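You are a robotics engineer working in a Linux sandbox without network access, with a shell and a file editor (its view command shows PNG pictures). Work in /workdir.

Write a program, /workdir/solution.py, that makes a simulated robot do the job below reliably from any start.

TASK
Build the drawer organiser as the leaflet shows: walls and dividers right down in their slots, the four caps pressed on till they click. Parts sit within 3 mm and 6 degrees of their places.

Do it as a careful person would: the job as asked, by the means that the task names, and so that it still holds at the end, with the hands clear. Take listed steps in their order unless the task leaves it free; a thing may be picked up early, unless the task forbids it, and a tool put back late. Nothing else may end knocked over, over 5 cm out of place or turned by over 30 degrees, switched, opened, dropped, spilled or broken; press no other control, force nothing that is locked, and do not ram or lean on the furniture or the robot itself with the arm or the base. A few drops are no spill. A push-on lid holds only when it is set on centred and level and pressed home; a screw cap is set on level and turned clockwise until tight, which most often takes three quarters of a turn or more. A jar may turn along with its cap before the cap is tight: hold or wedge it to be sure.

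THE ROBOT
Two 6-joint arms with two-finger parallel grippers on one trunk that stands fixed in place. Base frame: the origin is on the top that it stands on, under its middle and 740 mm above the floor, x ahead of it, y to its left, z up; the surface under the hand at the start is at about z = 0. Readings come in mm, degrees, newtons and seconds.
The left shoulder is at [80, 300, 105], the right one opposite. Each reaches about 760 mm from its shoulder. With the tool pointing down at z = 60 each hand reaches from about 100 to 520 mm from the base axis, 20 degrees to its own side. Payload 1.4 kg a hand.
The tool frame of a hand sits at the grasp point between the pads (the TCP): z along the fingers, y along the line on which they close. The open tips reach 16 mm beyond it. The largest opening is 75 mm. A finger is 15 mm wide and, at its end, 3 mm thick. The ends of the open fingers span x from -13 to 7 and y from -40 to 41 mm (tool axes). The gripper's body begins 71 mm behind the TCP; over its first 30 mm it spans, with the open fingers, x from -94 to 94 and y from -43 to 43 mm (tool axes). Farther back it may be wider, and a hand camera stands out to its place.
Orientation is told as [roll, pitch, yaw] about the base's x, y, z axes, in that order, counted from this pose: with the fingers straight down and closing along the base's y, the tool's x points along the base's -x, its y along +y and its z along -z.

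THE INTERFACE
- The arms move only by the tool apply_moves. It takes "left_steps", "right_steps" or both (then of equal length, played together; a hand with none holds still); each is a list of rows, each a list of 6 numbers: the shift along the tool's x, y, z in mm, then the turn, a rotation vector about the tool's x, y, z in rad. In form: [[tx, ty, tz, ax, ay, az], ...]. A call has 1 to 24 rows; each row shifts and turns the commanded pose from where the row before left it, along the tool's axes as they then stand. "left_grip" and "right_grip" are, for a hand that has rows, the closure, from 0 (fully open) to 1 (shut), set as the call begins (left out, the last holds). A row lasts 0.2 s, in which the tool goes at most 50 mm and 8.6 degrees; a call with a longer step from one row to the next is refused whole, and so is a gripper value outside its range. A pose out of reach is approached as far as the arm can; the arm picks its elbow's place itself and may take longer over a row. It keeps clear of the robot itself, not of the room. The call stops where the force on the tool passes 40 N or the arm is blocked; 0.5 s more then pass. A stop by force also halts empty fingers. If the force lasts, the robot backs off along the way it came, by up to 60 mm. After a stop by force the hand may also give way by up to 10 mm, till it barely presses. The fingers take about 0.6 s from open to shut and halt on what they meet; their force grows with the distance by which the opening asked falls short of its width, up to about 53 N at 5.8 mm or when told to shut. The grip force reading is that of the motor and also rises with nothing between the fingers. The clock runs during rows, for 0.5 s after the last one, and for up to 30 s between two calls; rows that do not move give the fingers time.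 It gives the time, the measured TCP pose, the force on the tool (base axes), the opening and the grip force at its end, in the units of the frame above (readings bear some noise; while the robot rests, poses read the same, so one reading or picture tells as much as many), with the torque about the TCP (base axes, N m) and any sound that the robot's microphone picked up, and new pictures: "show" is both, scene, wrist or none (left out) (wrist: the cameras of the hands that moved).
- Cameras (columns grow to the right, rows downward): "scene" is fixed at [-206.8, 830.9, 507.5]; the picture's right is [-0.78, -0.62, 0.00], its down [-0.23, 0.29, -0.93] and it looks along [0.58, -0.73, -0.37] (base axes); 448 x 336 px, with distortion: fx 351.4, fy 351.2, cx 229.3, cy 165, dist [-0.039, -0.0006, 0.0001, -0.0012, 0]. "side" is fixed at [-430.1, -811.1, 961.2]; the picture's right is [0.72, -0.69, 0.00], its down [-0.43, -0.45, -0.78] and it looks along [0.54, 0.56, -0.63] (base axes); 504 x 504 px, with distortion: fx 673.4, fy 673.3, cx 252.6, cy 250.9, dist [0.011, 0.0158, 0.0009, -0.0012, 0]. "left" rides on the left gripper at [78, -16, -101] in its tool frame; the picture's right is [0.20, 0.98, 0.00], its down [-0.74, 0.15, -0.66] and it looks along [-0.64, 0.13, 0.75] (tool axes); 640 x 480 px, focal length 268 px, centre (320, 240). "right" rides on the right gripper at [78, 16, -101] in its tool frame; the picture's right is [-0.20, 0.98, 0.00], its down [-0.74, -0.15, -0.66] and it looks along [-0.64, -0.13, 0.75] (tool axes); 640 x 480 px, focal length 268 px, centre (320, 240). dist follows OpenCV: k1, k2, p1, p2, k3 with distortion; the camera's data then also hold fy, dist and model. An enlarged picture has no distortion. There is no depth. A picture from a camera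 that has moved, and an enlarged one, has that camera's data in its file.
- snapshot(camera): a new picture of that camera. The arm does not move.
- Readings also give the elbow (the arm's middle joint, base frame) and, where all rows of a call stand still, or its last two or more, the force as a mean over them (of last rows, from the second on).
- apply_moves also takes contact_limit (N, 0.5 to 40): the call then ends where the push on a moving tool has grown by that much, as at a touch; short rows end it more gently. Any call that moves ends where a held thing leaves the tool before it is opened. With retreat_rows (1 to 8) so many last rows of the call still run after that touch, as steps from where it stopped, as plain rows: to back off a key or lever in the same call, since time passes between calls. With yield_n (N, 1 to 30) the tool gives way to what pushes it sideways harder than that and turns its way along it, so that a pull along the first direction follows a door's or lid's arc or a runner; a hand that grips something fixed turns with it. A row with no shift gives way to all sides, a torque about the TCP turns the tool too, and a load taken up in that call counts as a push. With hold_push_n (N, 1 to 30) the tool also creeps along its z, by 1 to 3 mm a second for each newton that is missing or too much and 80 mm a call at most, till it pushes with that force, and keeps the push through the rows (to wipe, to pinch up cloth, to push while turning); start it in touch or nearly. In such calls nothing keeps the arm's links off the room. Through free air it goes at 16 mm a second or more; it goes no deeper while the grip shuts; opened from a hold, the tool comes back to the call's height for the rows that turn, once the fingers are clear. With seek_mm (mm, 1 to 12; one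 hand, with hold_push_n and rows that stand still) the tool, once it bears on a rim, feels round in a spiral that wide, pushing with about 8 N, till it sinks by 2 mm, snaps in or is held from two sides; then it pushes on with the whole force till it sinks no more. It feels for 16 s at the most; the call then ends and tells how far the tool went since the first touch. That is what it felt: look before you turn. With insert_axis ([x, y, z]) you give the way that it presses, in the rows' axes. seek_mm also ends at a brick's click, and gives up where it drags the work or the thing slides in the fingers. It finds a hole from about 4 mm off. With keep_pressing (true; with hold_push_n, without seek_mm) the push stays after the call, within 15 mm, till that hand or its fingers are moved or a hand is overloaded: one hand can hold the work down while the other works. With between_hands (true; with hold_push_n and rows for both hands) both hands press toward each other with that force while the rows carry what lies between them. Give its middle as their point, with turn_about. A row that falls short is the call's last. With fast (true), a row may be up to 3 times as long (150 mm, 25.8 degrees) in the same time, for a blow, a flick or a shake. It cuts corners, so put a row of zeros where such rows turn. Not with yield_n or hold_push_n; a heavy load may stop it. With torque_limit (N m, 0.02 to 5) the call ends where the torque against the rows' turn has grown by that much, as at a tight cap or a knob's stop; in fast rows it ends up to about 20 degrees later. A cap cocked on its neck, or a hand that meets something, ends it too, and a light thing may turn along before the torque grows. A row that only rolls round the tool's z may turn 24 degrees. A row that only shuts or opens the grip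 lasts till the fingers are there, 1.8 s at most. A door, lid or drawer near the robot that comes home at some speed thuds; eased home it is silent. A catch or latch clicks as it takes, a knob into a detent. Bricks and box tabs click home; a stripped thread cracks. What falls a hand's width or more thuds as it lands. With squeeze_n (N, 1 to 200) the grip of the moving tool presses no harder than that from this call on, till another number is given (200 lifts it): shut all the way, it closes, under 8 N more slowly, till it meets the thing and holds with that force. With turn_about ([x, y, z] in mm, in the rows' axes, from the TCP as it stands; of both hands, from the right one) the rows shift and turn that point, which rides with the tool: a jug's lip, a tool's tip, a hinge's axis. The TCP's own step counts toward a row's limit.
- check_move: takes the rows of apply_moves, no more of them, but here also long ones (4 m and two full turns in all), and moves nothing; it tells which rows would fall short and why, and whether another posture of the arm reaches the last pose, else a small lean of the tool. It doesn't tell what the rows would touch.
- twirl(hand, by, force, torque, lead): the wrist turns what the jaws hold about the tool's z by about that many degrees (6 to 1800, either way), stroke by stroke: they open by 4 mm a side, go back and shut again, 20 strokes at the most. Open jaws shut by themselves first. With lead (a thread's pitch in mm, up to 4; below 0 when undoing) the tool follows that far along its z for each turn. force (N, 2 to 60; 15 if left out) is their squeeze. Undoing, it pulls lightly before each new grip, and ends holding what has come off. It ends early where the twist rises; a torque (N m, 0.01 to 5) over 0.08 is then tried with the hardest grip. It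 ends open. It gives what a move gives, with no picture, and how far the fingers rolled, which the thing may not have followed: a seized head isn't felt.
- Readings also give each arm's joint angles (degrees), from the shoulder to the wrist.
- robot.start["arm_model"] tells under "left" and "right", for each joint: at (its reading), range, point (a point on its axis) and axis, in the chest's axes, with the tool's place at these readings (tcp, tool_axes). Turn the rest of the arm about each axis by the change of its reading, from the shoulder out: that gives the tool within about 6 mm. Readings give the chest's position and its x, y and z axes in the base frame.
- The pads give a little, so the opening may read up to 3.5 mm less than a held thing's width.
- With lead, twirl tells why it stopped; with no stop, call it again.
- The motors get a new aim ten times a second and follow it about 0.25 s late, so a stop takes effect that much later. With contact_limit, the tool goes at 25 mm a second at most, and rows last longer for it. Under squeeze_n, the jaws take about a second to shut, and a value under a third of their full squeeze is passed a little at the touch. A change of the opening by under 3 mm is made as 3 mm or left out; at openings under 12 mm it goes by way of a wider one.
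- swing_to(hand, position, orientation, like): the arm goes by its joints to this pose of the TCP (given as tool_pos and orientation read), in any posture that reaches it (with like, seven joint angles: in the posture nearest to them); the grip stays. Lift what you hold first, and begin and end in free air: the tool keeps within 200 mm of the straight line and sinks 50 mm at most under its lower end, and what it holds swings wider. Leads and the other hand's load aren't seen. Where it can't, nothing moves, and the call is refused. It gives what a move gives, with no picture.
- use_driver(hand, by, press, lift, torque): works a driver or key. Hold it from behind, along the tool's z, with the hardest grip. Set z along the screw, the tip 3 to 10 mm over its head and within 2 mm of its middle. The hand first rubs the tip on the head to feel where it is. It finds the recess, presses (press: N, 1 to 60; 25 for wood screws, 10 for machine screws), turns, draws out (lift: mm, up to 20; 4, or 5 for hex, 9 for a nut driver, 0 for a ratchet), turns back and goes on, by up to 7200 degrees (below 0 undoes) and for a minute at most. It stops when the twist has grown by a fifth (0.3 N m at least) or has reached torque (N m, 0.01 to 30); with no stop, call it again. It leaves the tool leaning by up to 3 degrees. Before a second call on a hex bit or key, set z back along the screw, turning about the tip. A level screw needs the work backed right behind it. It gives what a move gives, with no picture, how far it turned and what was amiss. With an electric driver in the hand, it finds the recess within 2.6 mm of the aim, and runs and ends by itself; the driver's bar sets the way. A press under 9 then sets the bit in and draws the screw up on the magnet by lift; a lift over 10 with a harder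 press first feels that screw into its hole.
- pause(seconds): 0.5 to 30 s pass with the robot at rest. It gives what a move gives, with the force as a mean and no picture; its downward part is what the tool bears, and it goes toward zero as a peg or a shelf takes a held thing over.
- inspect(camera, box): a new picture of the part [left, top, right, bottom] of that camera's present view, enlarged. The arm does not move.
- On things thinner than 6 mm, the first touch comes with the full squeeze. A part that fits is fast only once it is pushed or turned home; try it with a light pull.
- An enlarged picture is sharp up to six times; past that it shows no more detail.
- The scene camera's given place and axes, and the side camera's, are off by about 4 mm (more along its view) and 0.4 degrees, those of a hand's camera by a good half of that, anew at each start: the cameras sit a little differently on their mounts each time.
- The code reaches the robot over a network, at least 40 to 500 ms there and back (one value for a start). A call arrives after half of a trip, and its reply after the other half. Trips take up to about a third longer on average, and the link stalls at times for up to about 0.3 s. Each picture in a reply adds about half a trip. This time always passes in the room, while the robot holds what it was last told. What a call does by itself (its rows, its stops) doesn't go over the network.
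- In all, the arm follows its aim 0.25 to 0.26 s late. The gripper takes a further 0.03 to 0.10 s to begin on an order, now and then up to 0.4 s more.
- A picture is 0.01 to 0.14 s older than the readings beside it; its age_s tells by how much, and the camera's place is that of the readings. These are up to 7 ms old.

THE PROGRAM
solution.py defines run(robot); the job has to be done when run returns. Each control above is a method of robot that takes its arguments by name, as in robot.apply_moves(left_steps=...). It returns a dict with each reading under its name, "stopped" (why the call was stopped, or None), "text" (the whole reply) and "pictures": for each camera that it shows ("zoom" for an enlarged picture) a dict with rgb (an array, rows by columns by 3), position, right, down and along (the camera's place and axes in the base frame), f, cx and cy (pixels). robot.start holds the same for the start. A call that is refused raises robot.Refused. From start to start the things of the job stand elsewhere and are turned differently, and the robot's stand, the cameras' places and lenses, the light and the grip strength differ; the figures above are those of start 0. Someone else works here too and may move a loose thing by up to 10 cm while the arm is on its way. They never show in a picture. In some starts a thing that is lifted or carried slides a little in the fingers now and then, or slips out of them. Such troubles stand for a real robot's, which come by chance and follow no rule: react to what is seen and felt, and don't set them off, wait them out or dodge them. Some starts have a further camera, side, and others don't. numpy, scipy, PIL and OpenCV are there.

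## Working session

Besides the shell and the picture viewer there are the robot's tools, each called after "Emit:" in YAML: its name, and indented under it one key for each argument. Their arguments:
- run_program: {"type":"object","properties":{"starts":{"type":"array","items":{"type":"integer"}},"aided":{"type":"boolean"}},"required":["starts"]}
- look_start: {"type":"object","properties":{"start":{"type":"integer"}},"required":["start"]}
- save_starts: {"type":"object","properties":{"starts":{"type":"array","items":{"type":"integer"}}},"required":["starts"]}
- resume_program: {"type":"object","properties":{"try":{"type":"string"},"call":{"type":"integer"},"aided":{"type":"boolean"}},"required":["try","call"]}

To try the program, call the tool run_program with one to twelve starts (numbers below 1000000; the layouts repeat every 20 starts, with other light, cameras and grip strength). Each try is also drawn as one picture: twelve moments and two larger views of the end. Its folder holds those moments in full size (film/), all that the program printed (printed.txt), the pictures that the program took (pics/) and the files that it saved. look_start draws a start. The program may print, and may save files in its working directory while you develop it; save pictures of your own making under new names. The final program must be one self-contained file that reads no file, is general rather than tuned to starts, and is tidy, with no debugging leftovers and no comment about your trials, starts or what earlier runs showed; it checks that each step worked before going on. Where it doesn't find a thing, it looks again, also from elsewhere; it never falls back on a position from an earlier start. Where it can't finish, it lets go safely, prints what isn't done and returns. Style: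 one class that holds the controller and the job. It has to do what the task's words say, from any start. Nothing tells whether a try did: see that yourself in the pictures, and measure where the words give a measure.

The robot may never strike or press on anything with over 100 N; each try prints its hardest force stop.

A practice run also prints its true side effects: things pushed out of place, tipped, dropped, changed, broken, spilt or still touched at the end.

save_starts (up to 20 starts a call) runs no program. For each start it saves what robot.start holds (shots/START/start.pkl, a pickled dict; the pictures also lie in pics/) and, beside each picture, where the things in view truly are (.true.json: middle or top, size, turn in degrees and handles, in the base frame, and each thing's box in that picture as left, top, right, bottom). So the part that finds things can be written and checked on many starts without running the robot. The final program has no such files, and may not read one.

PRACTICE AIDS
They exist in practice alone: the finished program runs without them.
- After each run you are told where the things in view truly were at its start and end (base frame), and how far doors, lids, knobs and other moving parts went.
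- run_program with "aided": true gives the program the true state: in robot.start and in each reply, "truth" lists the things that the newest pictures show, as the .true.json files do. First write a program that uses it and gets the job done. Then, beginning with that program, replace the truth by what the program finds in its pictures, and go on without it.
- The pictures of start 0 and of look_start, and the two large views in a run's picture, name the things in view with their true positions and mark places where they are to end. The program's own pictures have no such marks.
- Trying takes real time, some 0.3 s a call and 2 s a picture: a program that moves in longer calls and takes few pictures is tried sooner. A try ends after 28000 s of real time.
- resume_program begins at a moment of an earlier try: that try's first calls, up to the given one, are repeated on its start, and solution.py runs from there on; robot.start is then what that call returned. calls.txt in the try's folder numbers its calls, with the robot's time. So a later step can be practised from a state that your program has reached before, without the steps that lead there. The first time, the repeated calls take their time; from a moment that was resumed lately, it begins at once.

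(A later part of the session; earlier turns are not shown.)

```bash
cd /workdir; ls dev dev/src; cat dev/build.sh; wc -l dev/src/*
```

```text
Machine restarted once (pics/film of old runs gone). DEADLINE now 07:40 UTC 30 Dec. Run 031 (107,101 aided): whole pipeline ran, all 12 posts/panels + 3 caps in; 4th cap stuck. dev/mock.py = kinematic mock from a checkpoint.
Run 032: 'blocked' stop at ~12deg joint lag (=30-33 N at far reach); hold_push gives 12 N sideways (avoid). Fast ramp overshoots the block. Cap in-hand fit on goldness alone gives false 15deg slides (pale top face) -> add creases + real image; use OTHER hand as witness camera. Real time ~1.6 s/call.
Run 034 (resume 031_start101@458): witness + creased cap model -> 4 caps first try. Resume replay is SLOW (20 min for 458 calls) - prefer fresh runs. dev/sy.py RUN [from to] [-v] = condensed say.txt; mkres.sh RUN CK builds a resume.
Replaced drag by nudge (side push with shut tips); dev/top.py CK = top view of a checkpoint's world.
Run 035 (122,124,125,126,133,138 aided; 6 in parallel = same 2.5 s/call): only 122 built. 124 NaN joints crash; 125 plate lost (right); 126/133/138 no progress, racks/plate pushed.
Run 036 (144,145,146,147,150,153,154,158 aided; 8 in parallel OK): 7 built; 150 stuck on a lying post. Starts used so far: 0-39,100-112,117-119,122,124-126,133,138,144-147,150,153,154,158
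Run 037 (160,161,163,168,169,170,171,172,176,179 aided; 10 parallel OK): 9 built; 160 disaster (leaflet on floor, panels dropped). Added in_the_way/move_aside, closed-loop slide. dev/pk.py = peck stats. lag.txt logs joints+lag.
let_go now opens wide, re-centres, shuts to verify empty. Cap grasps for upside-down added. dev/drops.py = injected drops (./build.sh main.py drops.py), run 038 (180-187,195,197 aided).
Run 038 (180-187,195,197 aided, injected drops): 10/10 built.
dev:
base0.py
build.sh
cal1.pkl
cal1.py
cal2.py
cal3.pkl
cal3.py
cal4.py
ck.py
d4.py
d5.py
dbg.py
devkit.py
drops.py
ed.py
ex1.py
ex1run.py
ex2run.py
ex3.py
ex4.py
ex5.py
ins.py
kin.py
m.png
m2.png
main.py
mkres.sh
mock.py
mockall.sh
mon.sh
mont.py
off.py
pk.py
plot.py
res.py
src
src_036
src_037
summ.py
sy.py
t.py
t2.py
t3.py
top.py
vis.py

dev/src:
a_geometry.py
b_shapes.py
c_vision.py
c_z_find.py
d_grasps.py
e_state.py
f_motion.py
g_look.py
h_plan.py
i_insert.py
j_job.py
#!/bin/bash
# build.sh [extra files appended after devkit]; without arguments: the final program
cd /workdir/dev
if [ $# = 0 ]; then cat src/*.py > ../solution.py; else cat src/*.py devkit.py "$@" > ../solution.py; fi
python3 -m py_compile ../solution.py && wc -l ../solution.py
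   153 dev/src/a_geometry.py
   194 dev/src/b_shapes.py
   244 dev/src/c_vision.py
   234 dev/src/c_z_find.py
   173 dev/src/d_grasps.py
   159 dev/src/e_state.py
   172 dev/src/f_motion.py
   330 dev/src/g_look.py
   132 dev/src/h_plan.py
    67 dev/src/i_insert.py
   526 dev/src/j_job.py
  2384 total
```

```bash
cd /workdir/dev; cat devkit.py; cat main.py; cat ed.py
```

```text
# ======================================= dev only
import pickle, time, os, resource
np.set_printoptions(precision=2,suppress=True,linewidth=190); cv2.setNumThreads(1)
class Counting:
    def __init__(s,r): s.r=r; s.n=0; s.start=r.start; s.Refused=r.Refused; s.truth=r.start.get('truth'); s.log=[]
    def __getattr__(s,name):
        def f(**k):
            s.n+=1; r=getattr(s.r,name)(**k); s.truth=r.get('truth') or s.truth
            with open('log.txt','a') as o:
                hs=[h for h in SIDE if h+'_steps' in k]
                o.write('%d %s '%(s.n,name)+' '.join('%s rows %d pos %s F %s M %s w %s J %s'%(h,len(k[h+'_steps']),r[h+'_tool_pos'],r[h+'_force'],r[h+'_moment'],r[h+'_grip_width'],r[h+'_joint angles']) for h in hs)+' '+' / '.join(l for l in r['text'].split('\n') if not l.startswith(('left_','right_','chest','time','truth')))[:300]+'\n')
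            if r.get('stopped'): say('[%d] STOP'%s.n,r['stopped'])
            for l in r['text'].split('\n'):
                if 'sound' in l or 'hear' in l: say('[%d]'%s.n,l)
            return r
        return f
def canvas(v,k=1,g=.7): return cv2.resize(np.uint8(255*np.clip(v.image[...,::-1]/255.,0,1)**g),None,fx=k,fy=k,interpolation=cv2.INTER_CUBIC)
def overlay(v,pieces,col=(0,255,0),r=5):
    img=canvas(v)
    for i,(sh,T) in enumerate(pieces):
        ix=visible_edges(v,sh,T,pieces[:i]+pieces[i+1:])
        for u in project(v,carry(T,sh.points[ix]))[0]: cv2.circle(img,tuple(np.int32(u*8)),r,col,-1,cv2.LINE_AA,3)
    return img
def deg(x): return np.r_[x[:3],x[3:]/RAD]
T0=time.time(); CKS=set()
def clock(): return 't%.0f cpu%.0f mb%d'%((time.time()-T0)/60,time.process_time(),resource.getrusage(resource.RUSAGE_SELF).ru_maxrss/1024)
def say(*a):
    with open('say.txt','a') as o: print(*[np.round(x,1).ravel() if isinstance(x,np.ndarray) else '%.2f'%x if isinstance(x,float) else x for x in a],file=o)
MAXCALLS=1450
def checkpoint(b,name):
    if b.robot.n>MAXCALLS and name!='end': raise RuntimeError('too many calls (dev)')
    if name in CKS: return
    CKS.add(name); pickle.dump(({k:v for k,v in b.__dict__.items() if k not in('robot','reply')},b.robot.n),open(f'ck_{name}.pkl','wb')); say('checkpoint',name,b.robot.n,clock())
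def restore(b,path):
    d,n=pickle.load(open(path,'rb')); b.__dict__.update(d); b.robot.n=n
def verdict(b):
    checkpoint(b,'end'); print('failed',open('say.txt').read().count('FAILED'))
def pack(v):
    d={k:x for k,x in vars(v).items() if k not in('image','distances','gold','free','between')}
    d.update({k:cv2.imencode('.png',np.uint8(np.clip(getattr(v,k)+.5*(k=='image'),0,255)))[1] for k in('image','free','between')}); return d
def shot(b,vs,pieces,tag,prior=None,others=()):
    cv2.imwrite('o%04d_%s.jpg'%(b.robot.n,tag),np.hstack([overlay(v,pieces) for v in vs[-4:]]))
    kind=[k for k in SHAPES if SHAPES[k].radius==pieces[0][0].radius]
    if prior is not None: pickle.dump(dict(views=[pack(v) for v in vs],kind=kind[0],prior=prior,fit=pieces[0][1],others=[(s.boxes,s.solids,T) for s,T in others],truth=b.robot.truth,bottom=b.bottom(),tools={h:b.tool(h) for h in SIDE}),open('v%04d_%s.pkl'%(b.robot.n,tag),'wb'))
_send=Builder.send
def send(s,hand,*a,**k):
    ok=_send(s,hand,*a,**k); arm=s.arms[hand]
    with open('lag.txt','a') as o: print(s.robot.n,hand,*np.round(arm.joints,2),*np.round(solve_joints(hand,arm.command)-arm.joints,2),file=o)
    return ok
Builder.send=send
FAILS=[0]; MAXFAIL=9
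def failed(b):
    say('FAILED',b.robot.n); FAILS[0]+=1
    if FAILS[0]>=MAXFAIL: raise RuntimeError('too many failures (dev)')
def resume(robot,path):
    b=Builder(Counting(robot)); restore(b,path)
    for p in b.parts: p.shape=SHAPES[p.kind]; p.__dict__.update({**vars(make_part(p.kind,p.pose)),**vars(p)})
    b.racks=[(RACKS[i][0],T) for i,(_,T) in enumerate(b.racks)]; b.assembly=joined([(SHAPES['bottom'],EYE)]+[(p.shape,p.place) for p in b.parts if p.state=='placed'])
    Builder.get_bearings=Builder.survey=Builder.choose_direction=lambda s:0
    return b
def run(robot):
    b=Builder(Counting(robot))
    try: b.run()
    finally: verdict(b)
# tiny patch helper: rep(file, old, new)
def rep(f,old,new,n=1):
    p='/workdir/dev/src/'+f+'.py' if '.' not in f else '/workdir/dev/'+f
    s=open(p).read(); assert s.count(old)>=1,(f,old[:70]); assert n==0 or s.count(old)==n,(f,s.count(old),old[:70]); open(p,'w').write(s.replace(old,new))
def cut(f,a,b,new):
    p='/workdir/dev/src/'+f+'.py'; s=open(p).read(); assert s.count(a)==1,(f,a); i=s.index(a); j=s.index(b,i+1) if b else len(s); open(p,'w').write(s[:i]+new+s[j:])
```

```bash
cd /workdir/dev/src; cat a_geometry.py b_shapes.py
```

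```text
"""Builds the drawer organiser with two soft arms and their hand cameras.

Lengths are in mm and poses are 4 x 4 matrices; joint angles are in degrees, twists in radians.
The world frame is the base frame with the table top at z = 0.
"""
from itertools import product
from types import SimpleNamespace as Record

import cv2
import numpy as np
from scipy.linalg import block_diag
from scipy.spatial.transform import Rotation

RAD = np.pi / 180
EYE = np.eye(4)


# ---------------------------------------------------------------------------------------------
# Poses (all of these also take stacks)

def pose(rotation=np.eye(3), position=(0, 0, 0)):
    rotation, position = np.asarray(rotation), np.asarray(position)
    out = np.zeros(np.broadcast_shapes(rotation.shape[:-2], position.shape[:-1]) + (4, 4))
    out[..., :3, :3], out[..., :3, 3], out[..., 3, 3] = rotation, position, 1
    return out


def shift(x=0, y=0, z=0):
    return pose(position=np.stack(np.broadcast_arrays(x, y, z), -1))


def turn(axis, degrees):
    angle = np.radians(degrees)
    i, j = {"x": (1, 2), "y": (2, 0), "z": (0, 1)}[axis]
    out = np.tile(EYE, np.shape(angle) + (1, 1))
    out[..., i, i] = out[..., j, j] = np.cos(angle)
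    out[..., j, i], out[..., i, j] = np.sin(angle), -np.sin(angle)
    return out


def inverse(T):
    back = np.swapaxes(T[..., :3, :3], -1, -2)
    return pose(back, -(back @ T[..., :3, 3:])[..., 0])


def carry(T, points):
    return points @ np.swapaxes(T[..., :3, :3], -1, -2) + T[..., None, :3, 3]


def twist(step, centre=np.zeros(3)):
    """The motion that turns by step[3:] about centre and shifts it by step[:3]."""
    step = np.asarray(step, float)
    rotation = Rotation.from_rotvec(step[..., 3:]).as_matrix()
    return pose(rotation, centre + step[..., :3] - (rotation @ centre[..., None])[..., 0])


def untwist(T, centre=np.zeros(3)):
    return np.concatenate([T[..., :3, :3] @ centre + T[..., :3, 3] - centre,
                           Rotation.from_matrix(T[..., :3, :3]).as_rotvec()], -1)


def screws(frame, centre):
    """Columns: the twists about centre for 1 mm along and 1 degree about each axis of frame."""
    axes = frame[:3, :3]
    return np.block([[axes, np.cross(axes.T, centre - frame[:3, 3]).T * RAD],
                     [0 * axes, axes * RAD]])


def angle_between(A, B):
    cosine = ((A[..., :3, :3] * B[..., :3, :3]).sum((-1, -2)) - 1) / 2
    return np.degrees(np.arccos(np.clip(cosine, -1, 1)))


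def norm(vectors):
    return np.sqrt((vectors * vectors).sum(-1))


# ---------------------------------------------------------------------------------------------
# The arm

SIDE = {"left": 1, "right": -1}
OTHER = {"left": "right", "right": "left"}
DOWN = turn("y", 180)
UPPER_ARM, FOREARM, WRIST, ELBOW_BEND = 264.0, 252.3, 74.0, 13.76
TCP = np.array([44.0, 0, 166.3])
JOINT_AXES = [2, 1, 1, 1, 0, 2]
JOINT_LOW = np.array([-140, -88, 22, -88, -88, -118])
JOINT_HIGH = np.array([140, 118, 175, 88, 88, 118])
STIFFNESS = np.array([80, 80, 80, 10, 10, 10]) * RAD  # N m per degree
FRICTION = .2  # degrees by which a joint trails its command

# One arm's calibration: joint offsets, sag under the hand's weight, backlash, a local rest
# that fades as the joints travel, the camera's mount, and the arm's foot.
OFFSET, SAG, PLAY, LOCAL, MOUNT, FOOT = (slice(i, i + 6) for i in range(0, 36, 6))
ARM_DOUBT = np.array([1.2, .6, .8, 2.5, 2, 3, .01, .5, .4, 1.5, 2.2, .3,
                      .1, .03, .03, .04, .04, .08, .04, .04, .05, .08, .08, .08,
                      1.5, 1.5, 4, .25, .25, .25, 4, 4, 5, .7, .9, .01])
CAMERA = {hand: pose(Rotation.from_matrix([[.2029 * s, -.7386, -.6429], [.9792, .153 * s, .1332 * s],
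                                           [0, -.6566, .7543]]).as_matrix(), (78, -16 * s, -101))
          for hand, s in SIDE.items()}


def links(hand, joints):
    """The frames of the six joints and of the tool."""
    a, b, c, d, e, f = np.moveaxis(np.asarray(joints, float), -1, 0)
    frames = [shift(60, 300 * SIDE[hand], 105) @ turn("z", a)]
    for step in (shift(20) @ turn("y", b), shift(z=UPPER_ARM) @ turn("y", c - ELBOW_BEND),
                 shift(z=FOREARM) @ turn("y", d + ELBOW_BEND - 180),
                 shift(z=-WRIST) @ turn("x", e), turn("z", f), DOWN @ shift(*TCP)):
        frames.append(frames[-1] @ step)
    return frames


def solve_joints(hand, tool):
    """The joint angles that put the tool there; beyond the arm's length, the elbow is straight."""
    wrist = tool[..., :3, 3] - tool[..., :3, :3] @ TCP - [60, 300 * SIDE[hand], 105]
    swing = np.arctan2(wrist[..., 1], wrist[..., 0])
    rest = turn("z", -swing / RAD) @ tool @ DOWN
    pitch = np.arctan2(rest[..., 0, 2], rest[..., 2, 2])
    lean = np.arcsin(np.clip(-rest[..., 1, 2], -1, 1))
    roll = np.arctan2(rest[..., 1, 0], rest[..., 1, 1])
    out = norm(wrist[..., :2]) - 20 + WRIST * np.sin(pitch)
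    up = wrist[..., 2] + WRIST * np.cos(pitch)
    cosine = (out ** 2 + up ** 2 - UPPER_ARM ** 2 - FOREARM ** 2) / (2 * UPPER_ARM * FOREARM)
    elbow = np.arccos(np.clip(cosine, -1, 1))
    shoulder = np.arctan2(out, up) - np.arctan2(FOREARM * np.sin(elbow),
                                                UPPER_ARM + FOREARM * np.cos(elbow))
    joints = np.stack([swing, shoulder, elbow, pitch + np.pi - shoulder - elbow, lean, roll], -1)
    return joints / RAD + [0, 0, ELBOW_BEND, -ELBOW_BEND, 0, 0]


def joint_room(joints):
    return np.minimum(joints - JOINT_LOW, JOINT_HIGH - joints).min(-1)


def jacobian(frames, centre):
    """Columns: the twists about centre for one degree of each joint."""
    return np.array([screws(frame, centre)[:, 3 + axis]
                     for frame, axis in zip(frames, JOINT_AXES)]).T


def weight_levers(hand, joints):
    """How far the hand's weight acts from each joint's axis, in metres."""
    frames = links(hand, joints)
    weight = (frames[-1] @ [-40, 0, -110, 1])[..., :3]
    return np.stack([np.cross(frame[..., :3, axis], frame[..., :3, 3] - weight)[..., 2]
                     for frame, axis in zip(frames, JOINT_AXES)], -1) / 1000


def tool_reading(reply, hand):
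    rotation = Rotation.from_euler("xyz", reply[hand + "_orientation"], degrees=True)
    return pose(rotation.as_matrix(), reply[hand + "_tool_pos"]) @ DOWN


# ---------------------------------------------------------------------------------------------
# Shapes: edges to match in pictures, and boxes that hide things and must not be hit

def square(half_x, half_y, z, x=0, y=0):
    return [(x + a * half_x, y + b * half_y, z) for a, b in ((1, 1), (-1, 1), (-1, -1), (1, -1))]


def loft(*loops):
    """The edges of closed loops and of the bars that join each loop to the next."""
    rims = [(loop[i - 1], loop[i]) for loop in loops for i in range(len(loop))]
    return rims + [bar for a, b in zip(loops, loops[1:]) for bar in zip(a, b)]


def make_shape(edges, boxes, spacing, solids=None, normals=None, ridges=0):
    """solids are fewer boxes, for collisions. The edges of a rounded shape have normals and show
    only in its outline, but for the last few, the ridges, which show between two faces."""
    points, directions, owners = [], [], []
    for index, (a, b) in enumerate(np.array(edges, float)):
        length = norm(b - a)
        if length > 2.5:
            count = max(2, round(length / spacing))
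            points.append(a + np.outer((np.arange(count) + .75) / (count + .5), b - a))
            directions.append(np.tile((b - a) / length, (count, 1)))
            owners += [index] * count
    boxes = np.array(boxes, float)
    normals = np.zeros((len(edges), 3)) if normals is None else np.array(normals)
    low, high = boxes[:, 0].min(0), boxes[:, 1].max(0)
    return Record(edges=np.array(edges, float), points=np.vstack(points), boxes=boxes,
                  directions=np.vstack(directions), owners=np.array(owners), normals=normals[owners],
                  ridges=np.array(owners) >= len(edges) - ridges,
                  middle=(low + high) / 2, radius=norm(high - low) / 2, sight=None,
                  solids=boxes if solids is None else np.array(solids, float))


def bottom_shape():
    edges = loft(square(135, 100, 0), square(135, 100, 12))
    for x, y, _ in square(123, 88, 0):
        edges += loft(square(6.3, 6.3, 12, x, y)) * 2
    return make_shape(edges, [[(-135, -100, 0), (135, 100, 12)]], 4)


def post_shape():
    """Grooves face +x and +y; z = 0 is the shoulder over the peg."""
    g = 3.3
    outline = [(-12, -12), (12, -12), (12, -g), (6, -g), (6, g), (12, g),
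               (12, 12), (g, 12), (g, 6), (-g, 6), (-g, 12), (-12, 12)]
    edges = (loft(*([(x, y, z) for x, y in outline] for z in (0, 55))) + loft(square(4.2, 4.2, 55))
             + loft(square(6, 6, 0), square(6, 6, -7.5), square(4.5, 4.5, -9)))
    return make_shape(edges, [[(-12, -12, 0), (12, -g, 55)], [(-12, -12, 0), (-g, 12, 55)],
                              [(g, g, 0), (12, 12, 55)], [(-6, -6, -7.5), (6, 6, 55)],
                              [(-4.5, -4.5, -9), (4.5, 4.5, 0)]], 2.5,
                      [[(-12, -12, 0), (12, 12, 55)], [(-6, -6, -9), (6, 6, 0)]])


def cap_shape(ridges, r=1.4, tip=3.1, taper=1.5):
    edges = loft(square(4, 4, 0), square(4, 4, taper - 8), square(tip, tip, -8))
    normals = [np.zeros(3)] * len(edges)
    core = np.array(loft(square(12 - r, 12 - r, r), square(12 - r, 12 - r, 9 - r)))
    for angle, (a, b) in product(np.radians([9, 33, 57, 81] + [45] * ridges), core):
        first, second = (np.sign(a - [0, 0, 4.5]) * np.eye(3))[a == b]
        normals.append(np.cos(angle) * first + np.sin(angle) * second)
        edges.append((a + (r - .15) * normals[-1], b + (r - .15) * normals[-1]))
    return make_shape(edges, [[(-11.4, -11.4, .6), (11.4, 11.4, 8.4)], [(-4, -4, taper - 8), (4, 4, 1)],
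                              [(-tip, -tip, -8), (tip, tip, 0)]], 3,
                      [[(-12, -12, 0), (12, 12, 9)], [(-4, -4, -8), (4, 4, 0)]], normals, 12 * ridges)


def panel_shape(length, foot, top_notches=(), low_notches=()):
    """A 6 mm board along x with eased edges; its lower half is foot long."""
    def notch(x, z, way):
        return [(x + a * way, z - b * way) for a, b in
                ((4.9, 0), (3.4, 1.5), (3.4, 27.5), (-3.4, 27.5), (-3.4, 1.5), (-4.9, 0))]

    def half(end, notches):
        stops = [-end, *(x + side for x in notches for side in (-3.4, 3.4)), end]
        return zip(stops[::2], stops[1::2])

    face, end = 2.88, [(foot / 2 - 1.5, 0), (foot / 2, 1.5)]
    end += [(foot / 2, 27.5), (length / 2, 27.5)] * (length > foot) + [(length / 2, 55)]
    outline = ([p for x in low_notches for p in notch(x, 0, -1)] + end
               + [p for x in top_notches[::-1] for p in notch(x, 55, 1)]
               + [(-x, z) for x, z in end[::-1]])
    boxes = ([[(a, -face, 0), (b, face, 28)] for a, b in half(foot / 2, low_notches)]
             + [[(a, -face, 27.5), (b, face, 55)] for a, b in half(length / 2, top_notches)])
    return make_shape(loft(*([(x, y, z) for x, z in outline] for y in (-face, face))), boxes, 4,
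                      [[(-length / 2, -3, 0), (length / 2, 3, 55)]])


def joined(pieces):
    """One shape from (shape, pose) pairs that are square to each other."""
    edges = np.vstack([carry(T, shape.edges) for shape, T in pieces if not shape.normals.any()])
    boxes = np.vstack([np.sort(carry(T, shape.boxes), 1) for shape, T in pieces])
    solids = np.vstack([np.sort(carry(T, shape.solids), 1) for shape, T in pieces])
    return make_shape(edges, boxes, 4, solids)


def block_shape(*boxes):
    edges = [edge for (a, b, c), (d, e, f) in boxes for edge in loft(
        *(square((d - a) / 2, (e - b) / 2, z, (a + d) / 2, (b + e) / 2) for z in (c, f)))]
    return make_shape(edges, boxes, 5)


def rack_shape(half_width, front, back, rows, holders, strips=()):
    """A board with pairs of holders for rows of panels, and strips for posts and caps."""
    return block_shape([(-half_width, front, 0), (half_width, back, 9)],
                       *([(x - 8, y + side - 3.5, 9), (x + 8, y + side + 3.5, 21)]
                         for x in (-holders, holders) for y in rows for side in (-7, 7)),
                       *([(-112, y - 13, 9), (112, y + 13, 18)] for y in strips))


def middle_of(shape, T):
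    return carry(T, shape.middle[None])[..., 0, :]


def corners_of(box):
    return np.array(list(product(*box.T)))


def blocked(origins, targets, boxes):
    """Whether one of the boxes lies between each origin and its target."""
    way = targets - origins
    scale = 1 / np.where(np.abs(way) < 1e-9, 1e-9, way)[..., None, :]
    a = (boxes[:, 0] + .1 - origins[..., None, :]) * scale
    b = (boxes[:, 1] - .1 - origins[..., None, :]) * scale
    enter, leave = np.minimum(a, b).max(-1), np.maximum(a, b).min(-1)
    return ((enter < leave) & (enter < 1) & (leave > 0)).any(-1)


def in_sight(shape, index, eyes):
    """Whether these edge points show from the eyes, given in the shape's frame."""
    rays = shape.points[index] - eyes
    facing, along = ((rays * axis[index]).sum(-1) / norm(rays) for axis in (shape.normals, shape.directions))
    free = ~blocked(eyes, eyes + rays * (2 if shape.normals.any() else 1), shape.boxes)
    return (np.abs(along) < .97) & np.where(shape.ridges[index], facing < -.8 * np.abs(1 - along ** 2) ** .5,
                                            free & (np.abs(facing) < .21))


def sphere_points(count):
    z = 1 - (2 * np.arange(count) + 1) / count
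    angle = np.arange(count) * np.pi * (3 - 5 ** .5)
    return np.c_[np.sqrt(1 - z * z) * np.cos(angle), np.sqrt(1 - z * z) * np.sin(angle), z]


COMPASS = sphere_points(300)


def sight_table(shape):
    """A thinned set of the shape's edge points, and which of them show from each COMPASS way."""
    if shape.sight is None:
        pick = np.random.default_rng(0).permutation(len(shape.points))[:440 if shape.normals.any() else 240]
        eyes = shape.middle + COMPASS * max(250, 2 * shape.radius)
        shows = in_sight(shape, pick, eyes[:, None])
        shape.sight = np.float32(shape.points[pick]), np.float32(shape.directions[pick]), shows
    return shape.sight


BAYS = (-70.2, -16, 45.8)
SHAPES = {"bottom": bottom_shape(), "post": post_shape(), "cap": cap_shape(True),
          "long wall": panel_shape(233, 233, BAYS), "short wall": panel_shape(163, 163, (0,)),
          "long divider": panel_shape(252, 239, BAYS),
          "cross divider": panel_shape(182, 169, (), (0,))}
OUTLINES = {**SHAPES, "cap": cap_shape(False)}

# The two racks, each with the panels that it is loaded with.
RACKS = [(rack_shape(132, -78, 211, (-46, 0, 46), 102, (111, 176)),
          [(kind, shift(0, y, 9.3)) for kind, y in zip(2 * ["long wall"] + ["long divider"], (-46, 0, 46))]),
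         (rack_shape(114, -119, 119, (-96, -48, 0, 48, 96), 57),
          [(kind, shift(0, y, 9.3)) for kind, y in zip(2 * ["short wall"] + 3 * ["cross divider"],
                                                       (96, 48, 0, -48, -96))])]

# The leaflet's leaning face, and the stand as a whole; both from the middle of its foot.
SHEET = make_shape(loft([(x, y * .4695, y * .883) for x, y, _ in square(212.5, 152.5, 0, 0, 152.5)]),
                   [[(-212, 0, 0), (212, 1, 1)]], 8)
STAND = block_shape(*([(-215, y * .4695 - 3, 0), (215, 200, y * .883 + 10)] for y in range(0, 305, 12)))

# Each kind's places in the bottom's frame, and the turns that leave it as it is.
CORNERS = [shift(x, y, 12) @ turn("z", 180 + 90 * i) for i, (x, y, _) in enumerate(square(123, 88, 0))]
PLACES = {"post": CORNERS,
          "long wall": [shift(0, y, 12) for y in (-88, 88)],
          "short wall": [shift(x, 0, 12) @ turn("z", 90) for x in (-123, 123)],
          "long divider": [shift(0, 0, 12)],
          "cross divider": [shift(x, 0, 12) @ turn("z", 90) for x in BAYS],
          "cap": [shift(z=55) @ corner for corner in CORNERS]}
ALIKE = {kind: turn("z", np.arange(0, 360, step)) for kind, step in (
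    ("post", 360), ("long wall", 360), ("short wall", 180), ("long divider", 360),
    ("cross divider", 180), ("cap", 90))}
SMALL = ("post", "cap")
STEPS = (("post",), ("long wall", "short wall"), ("long divider",), ("cross divider",), ("cap",))

# The heights over its seat at which a part has to find a mouth, and its lowest points.
MOUTHS = {"post": (9,), "cap": (8,), **{kind: (55, 27.5) for kind in PLACES if kind not in SMALL}}
FEET = {kind: np.array([(0, 0, -MOUTHS[kind][0])] if kind in SMALL else
                       [(x, 0, 0) for x in SHAPES[kind].solids[0, :, 0]]) for kind in PLACES}
```

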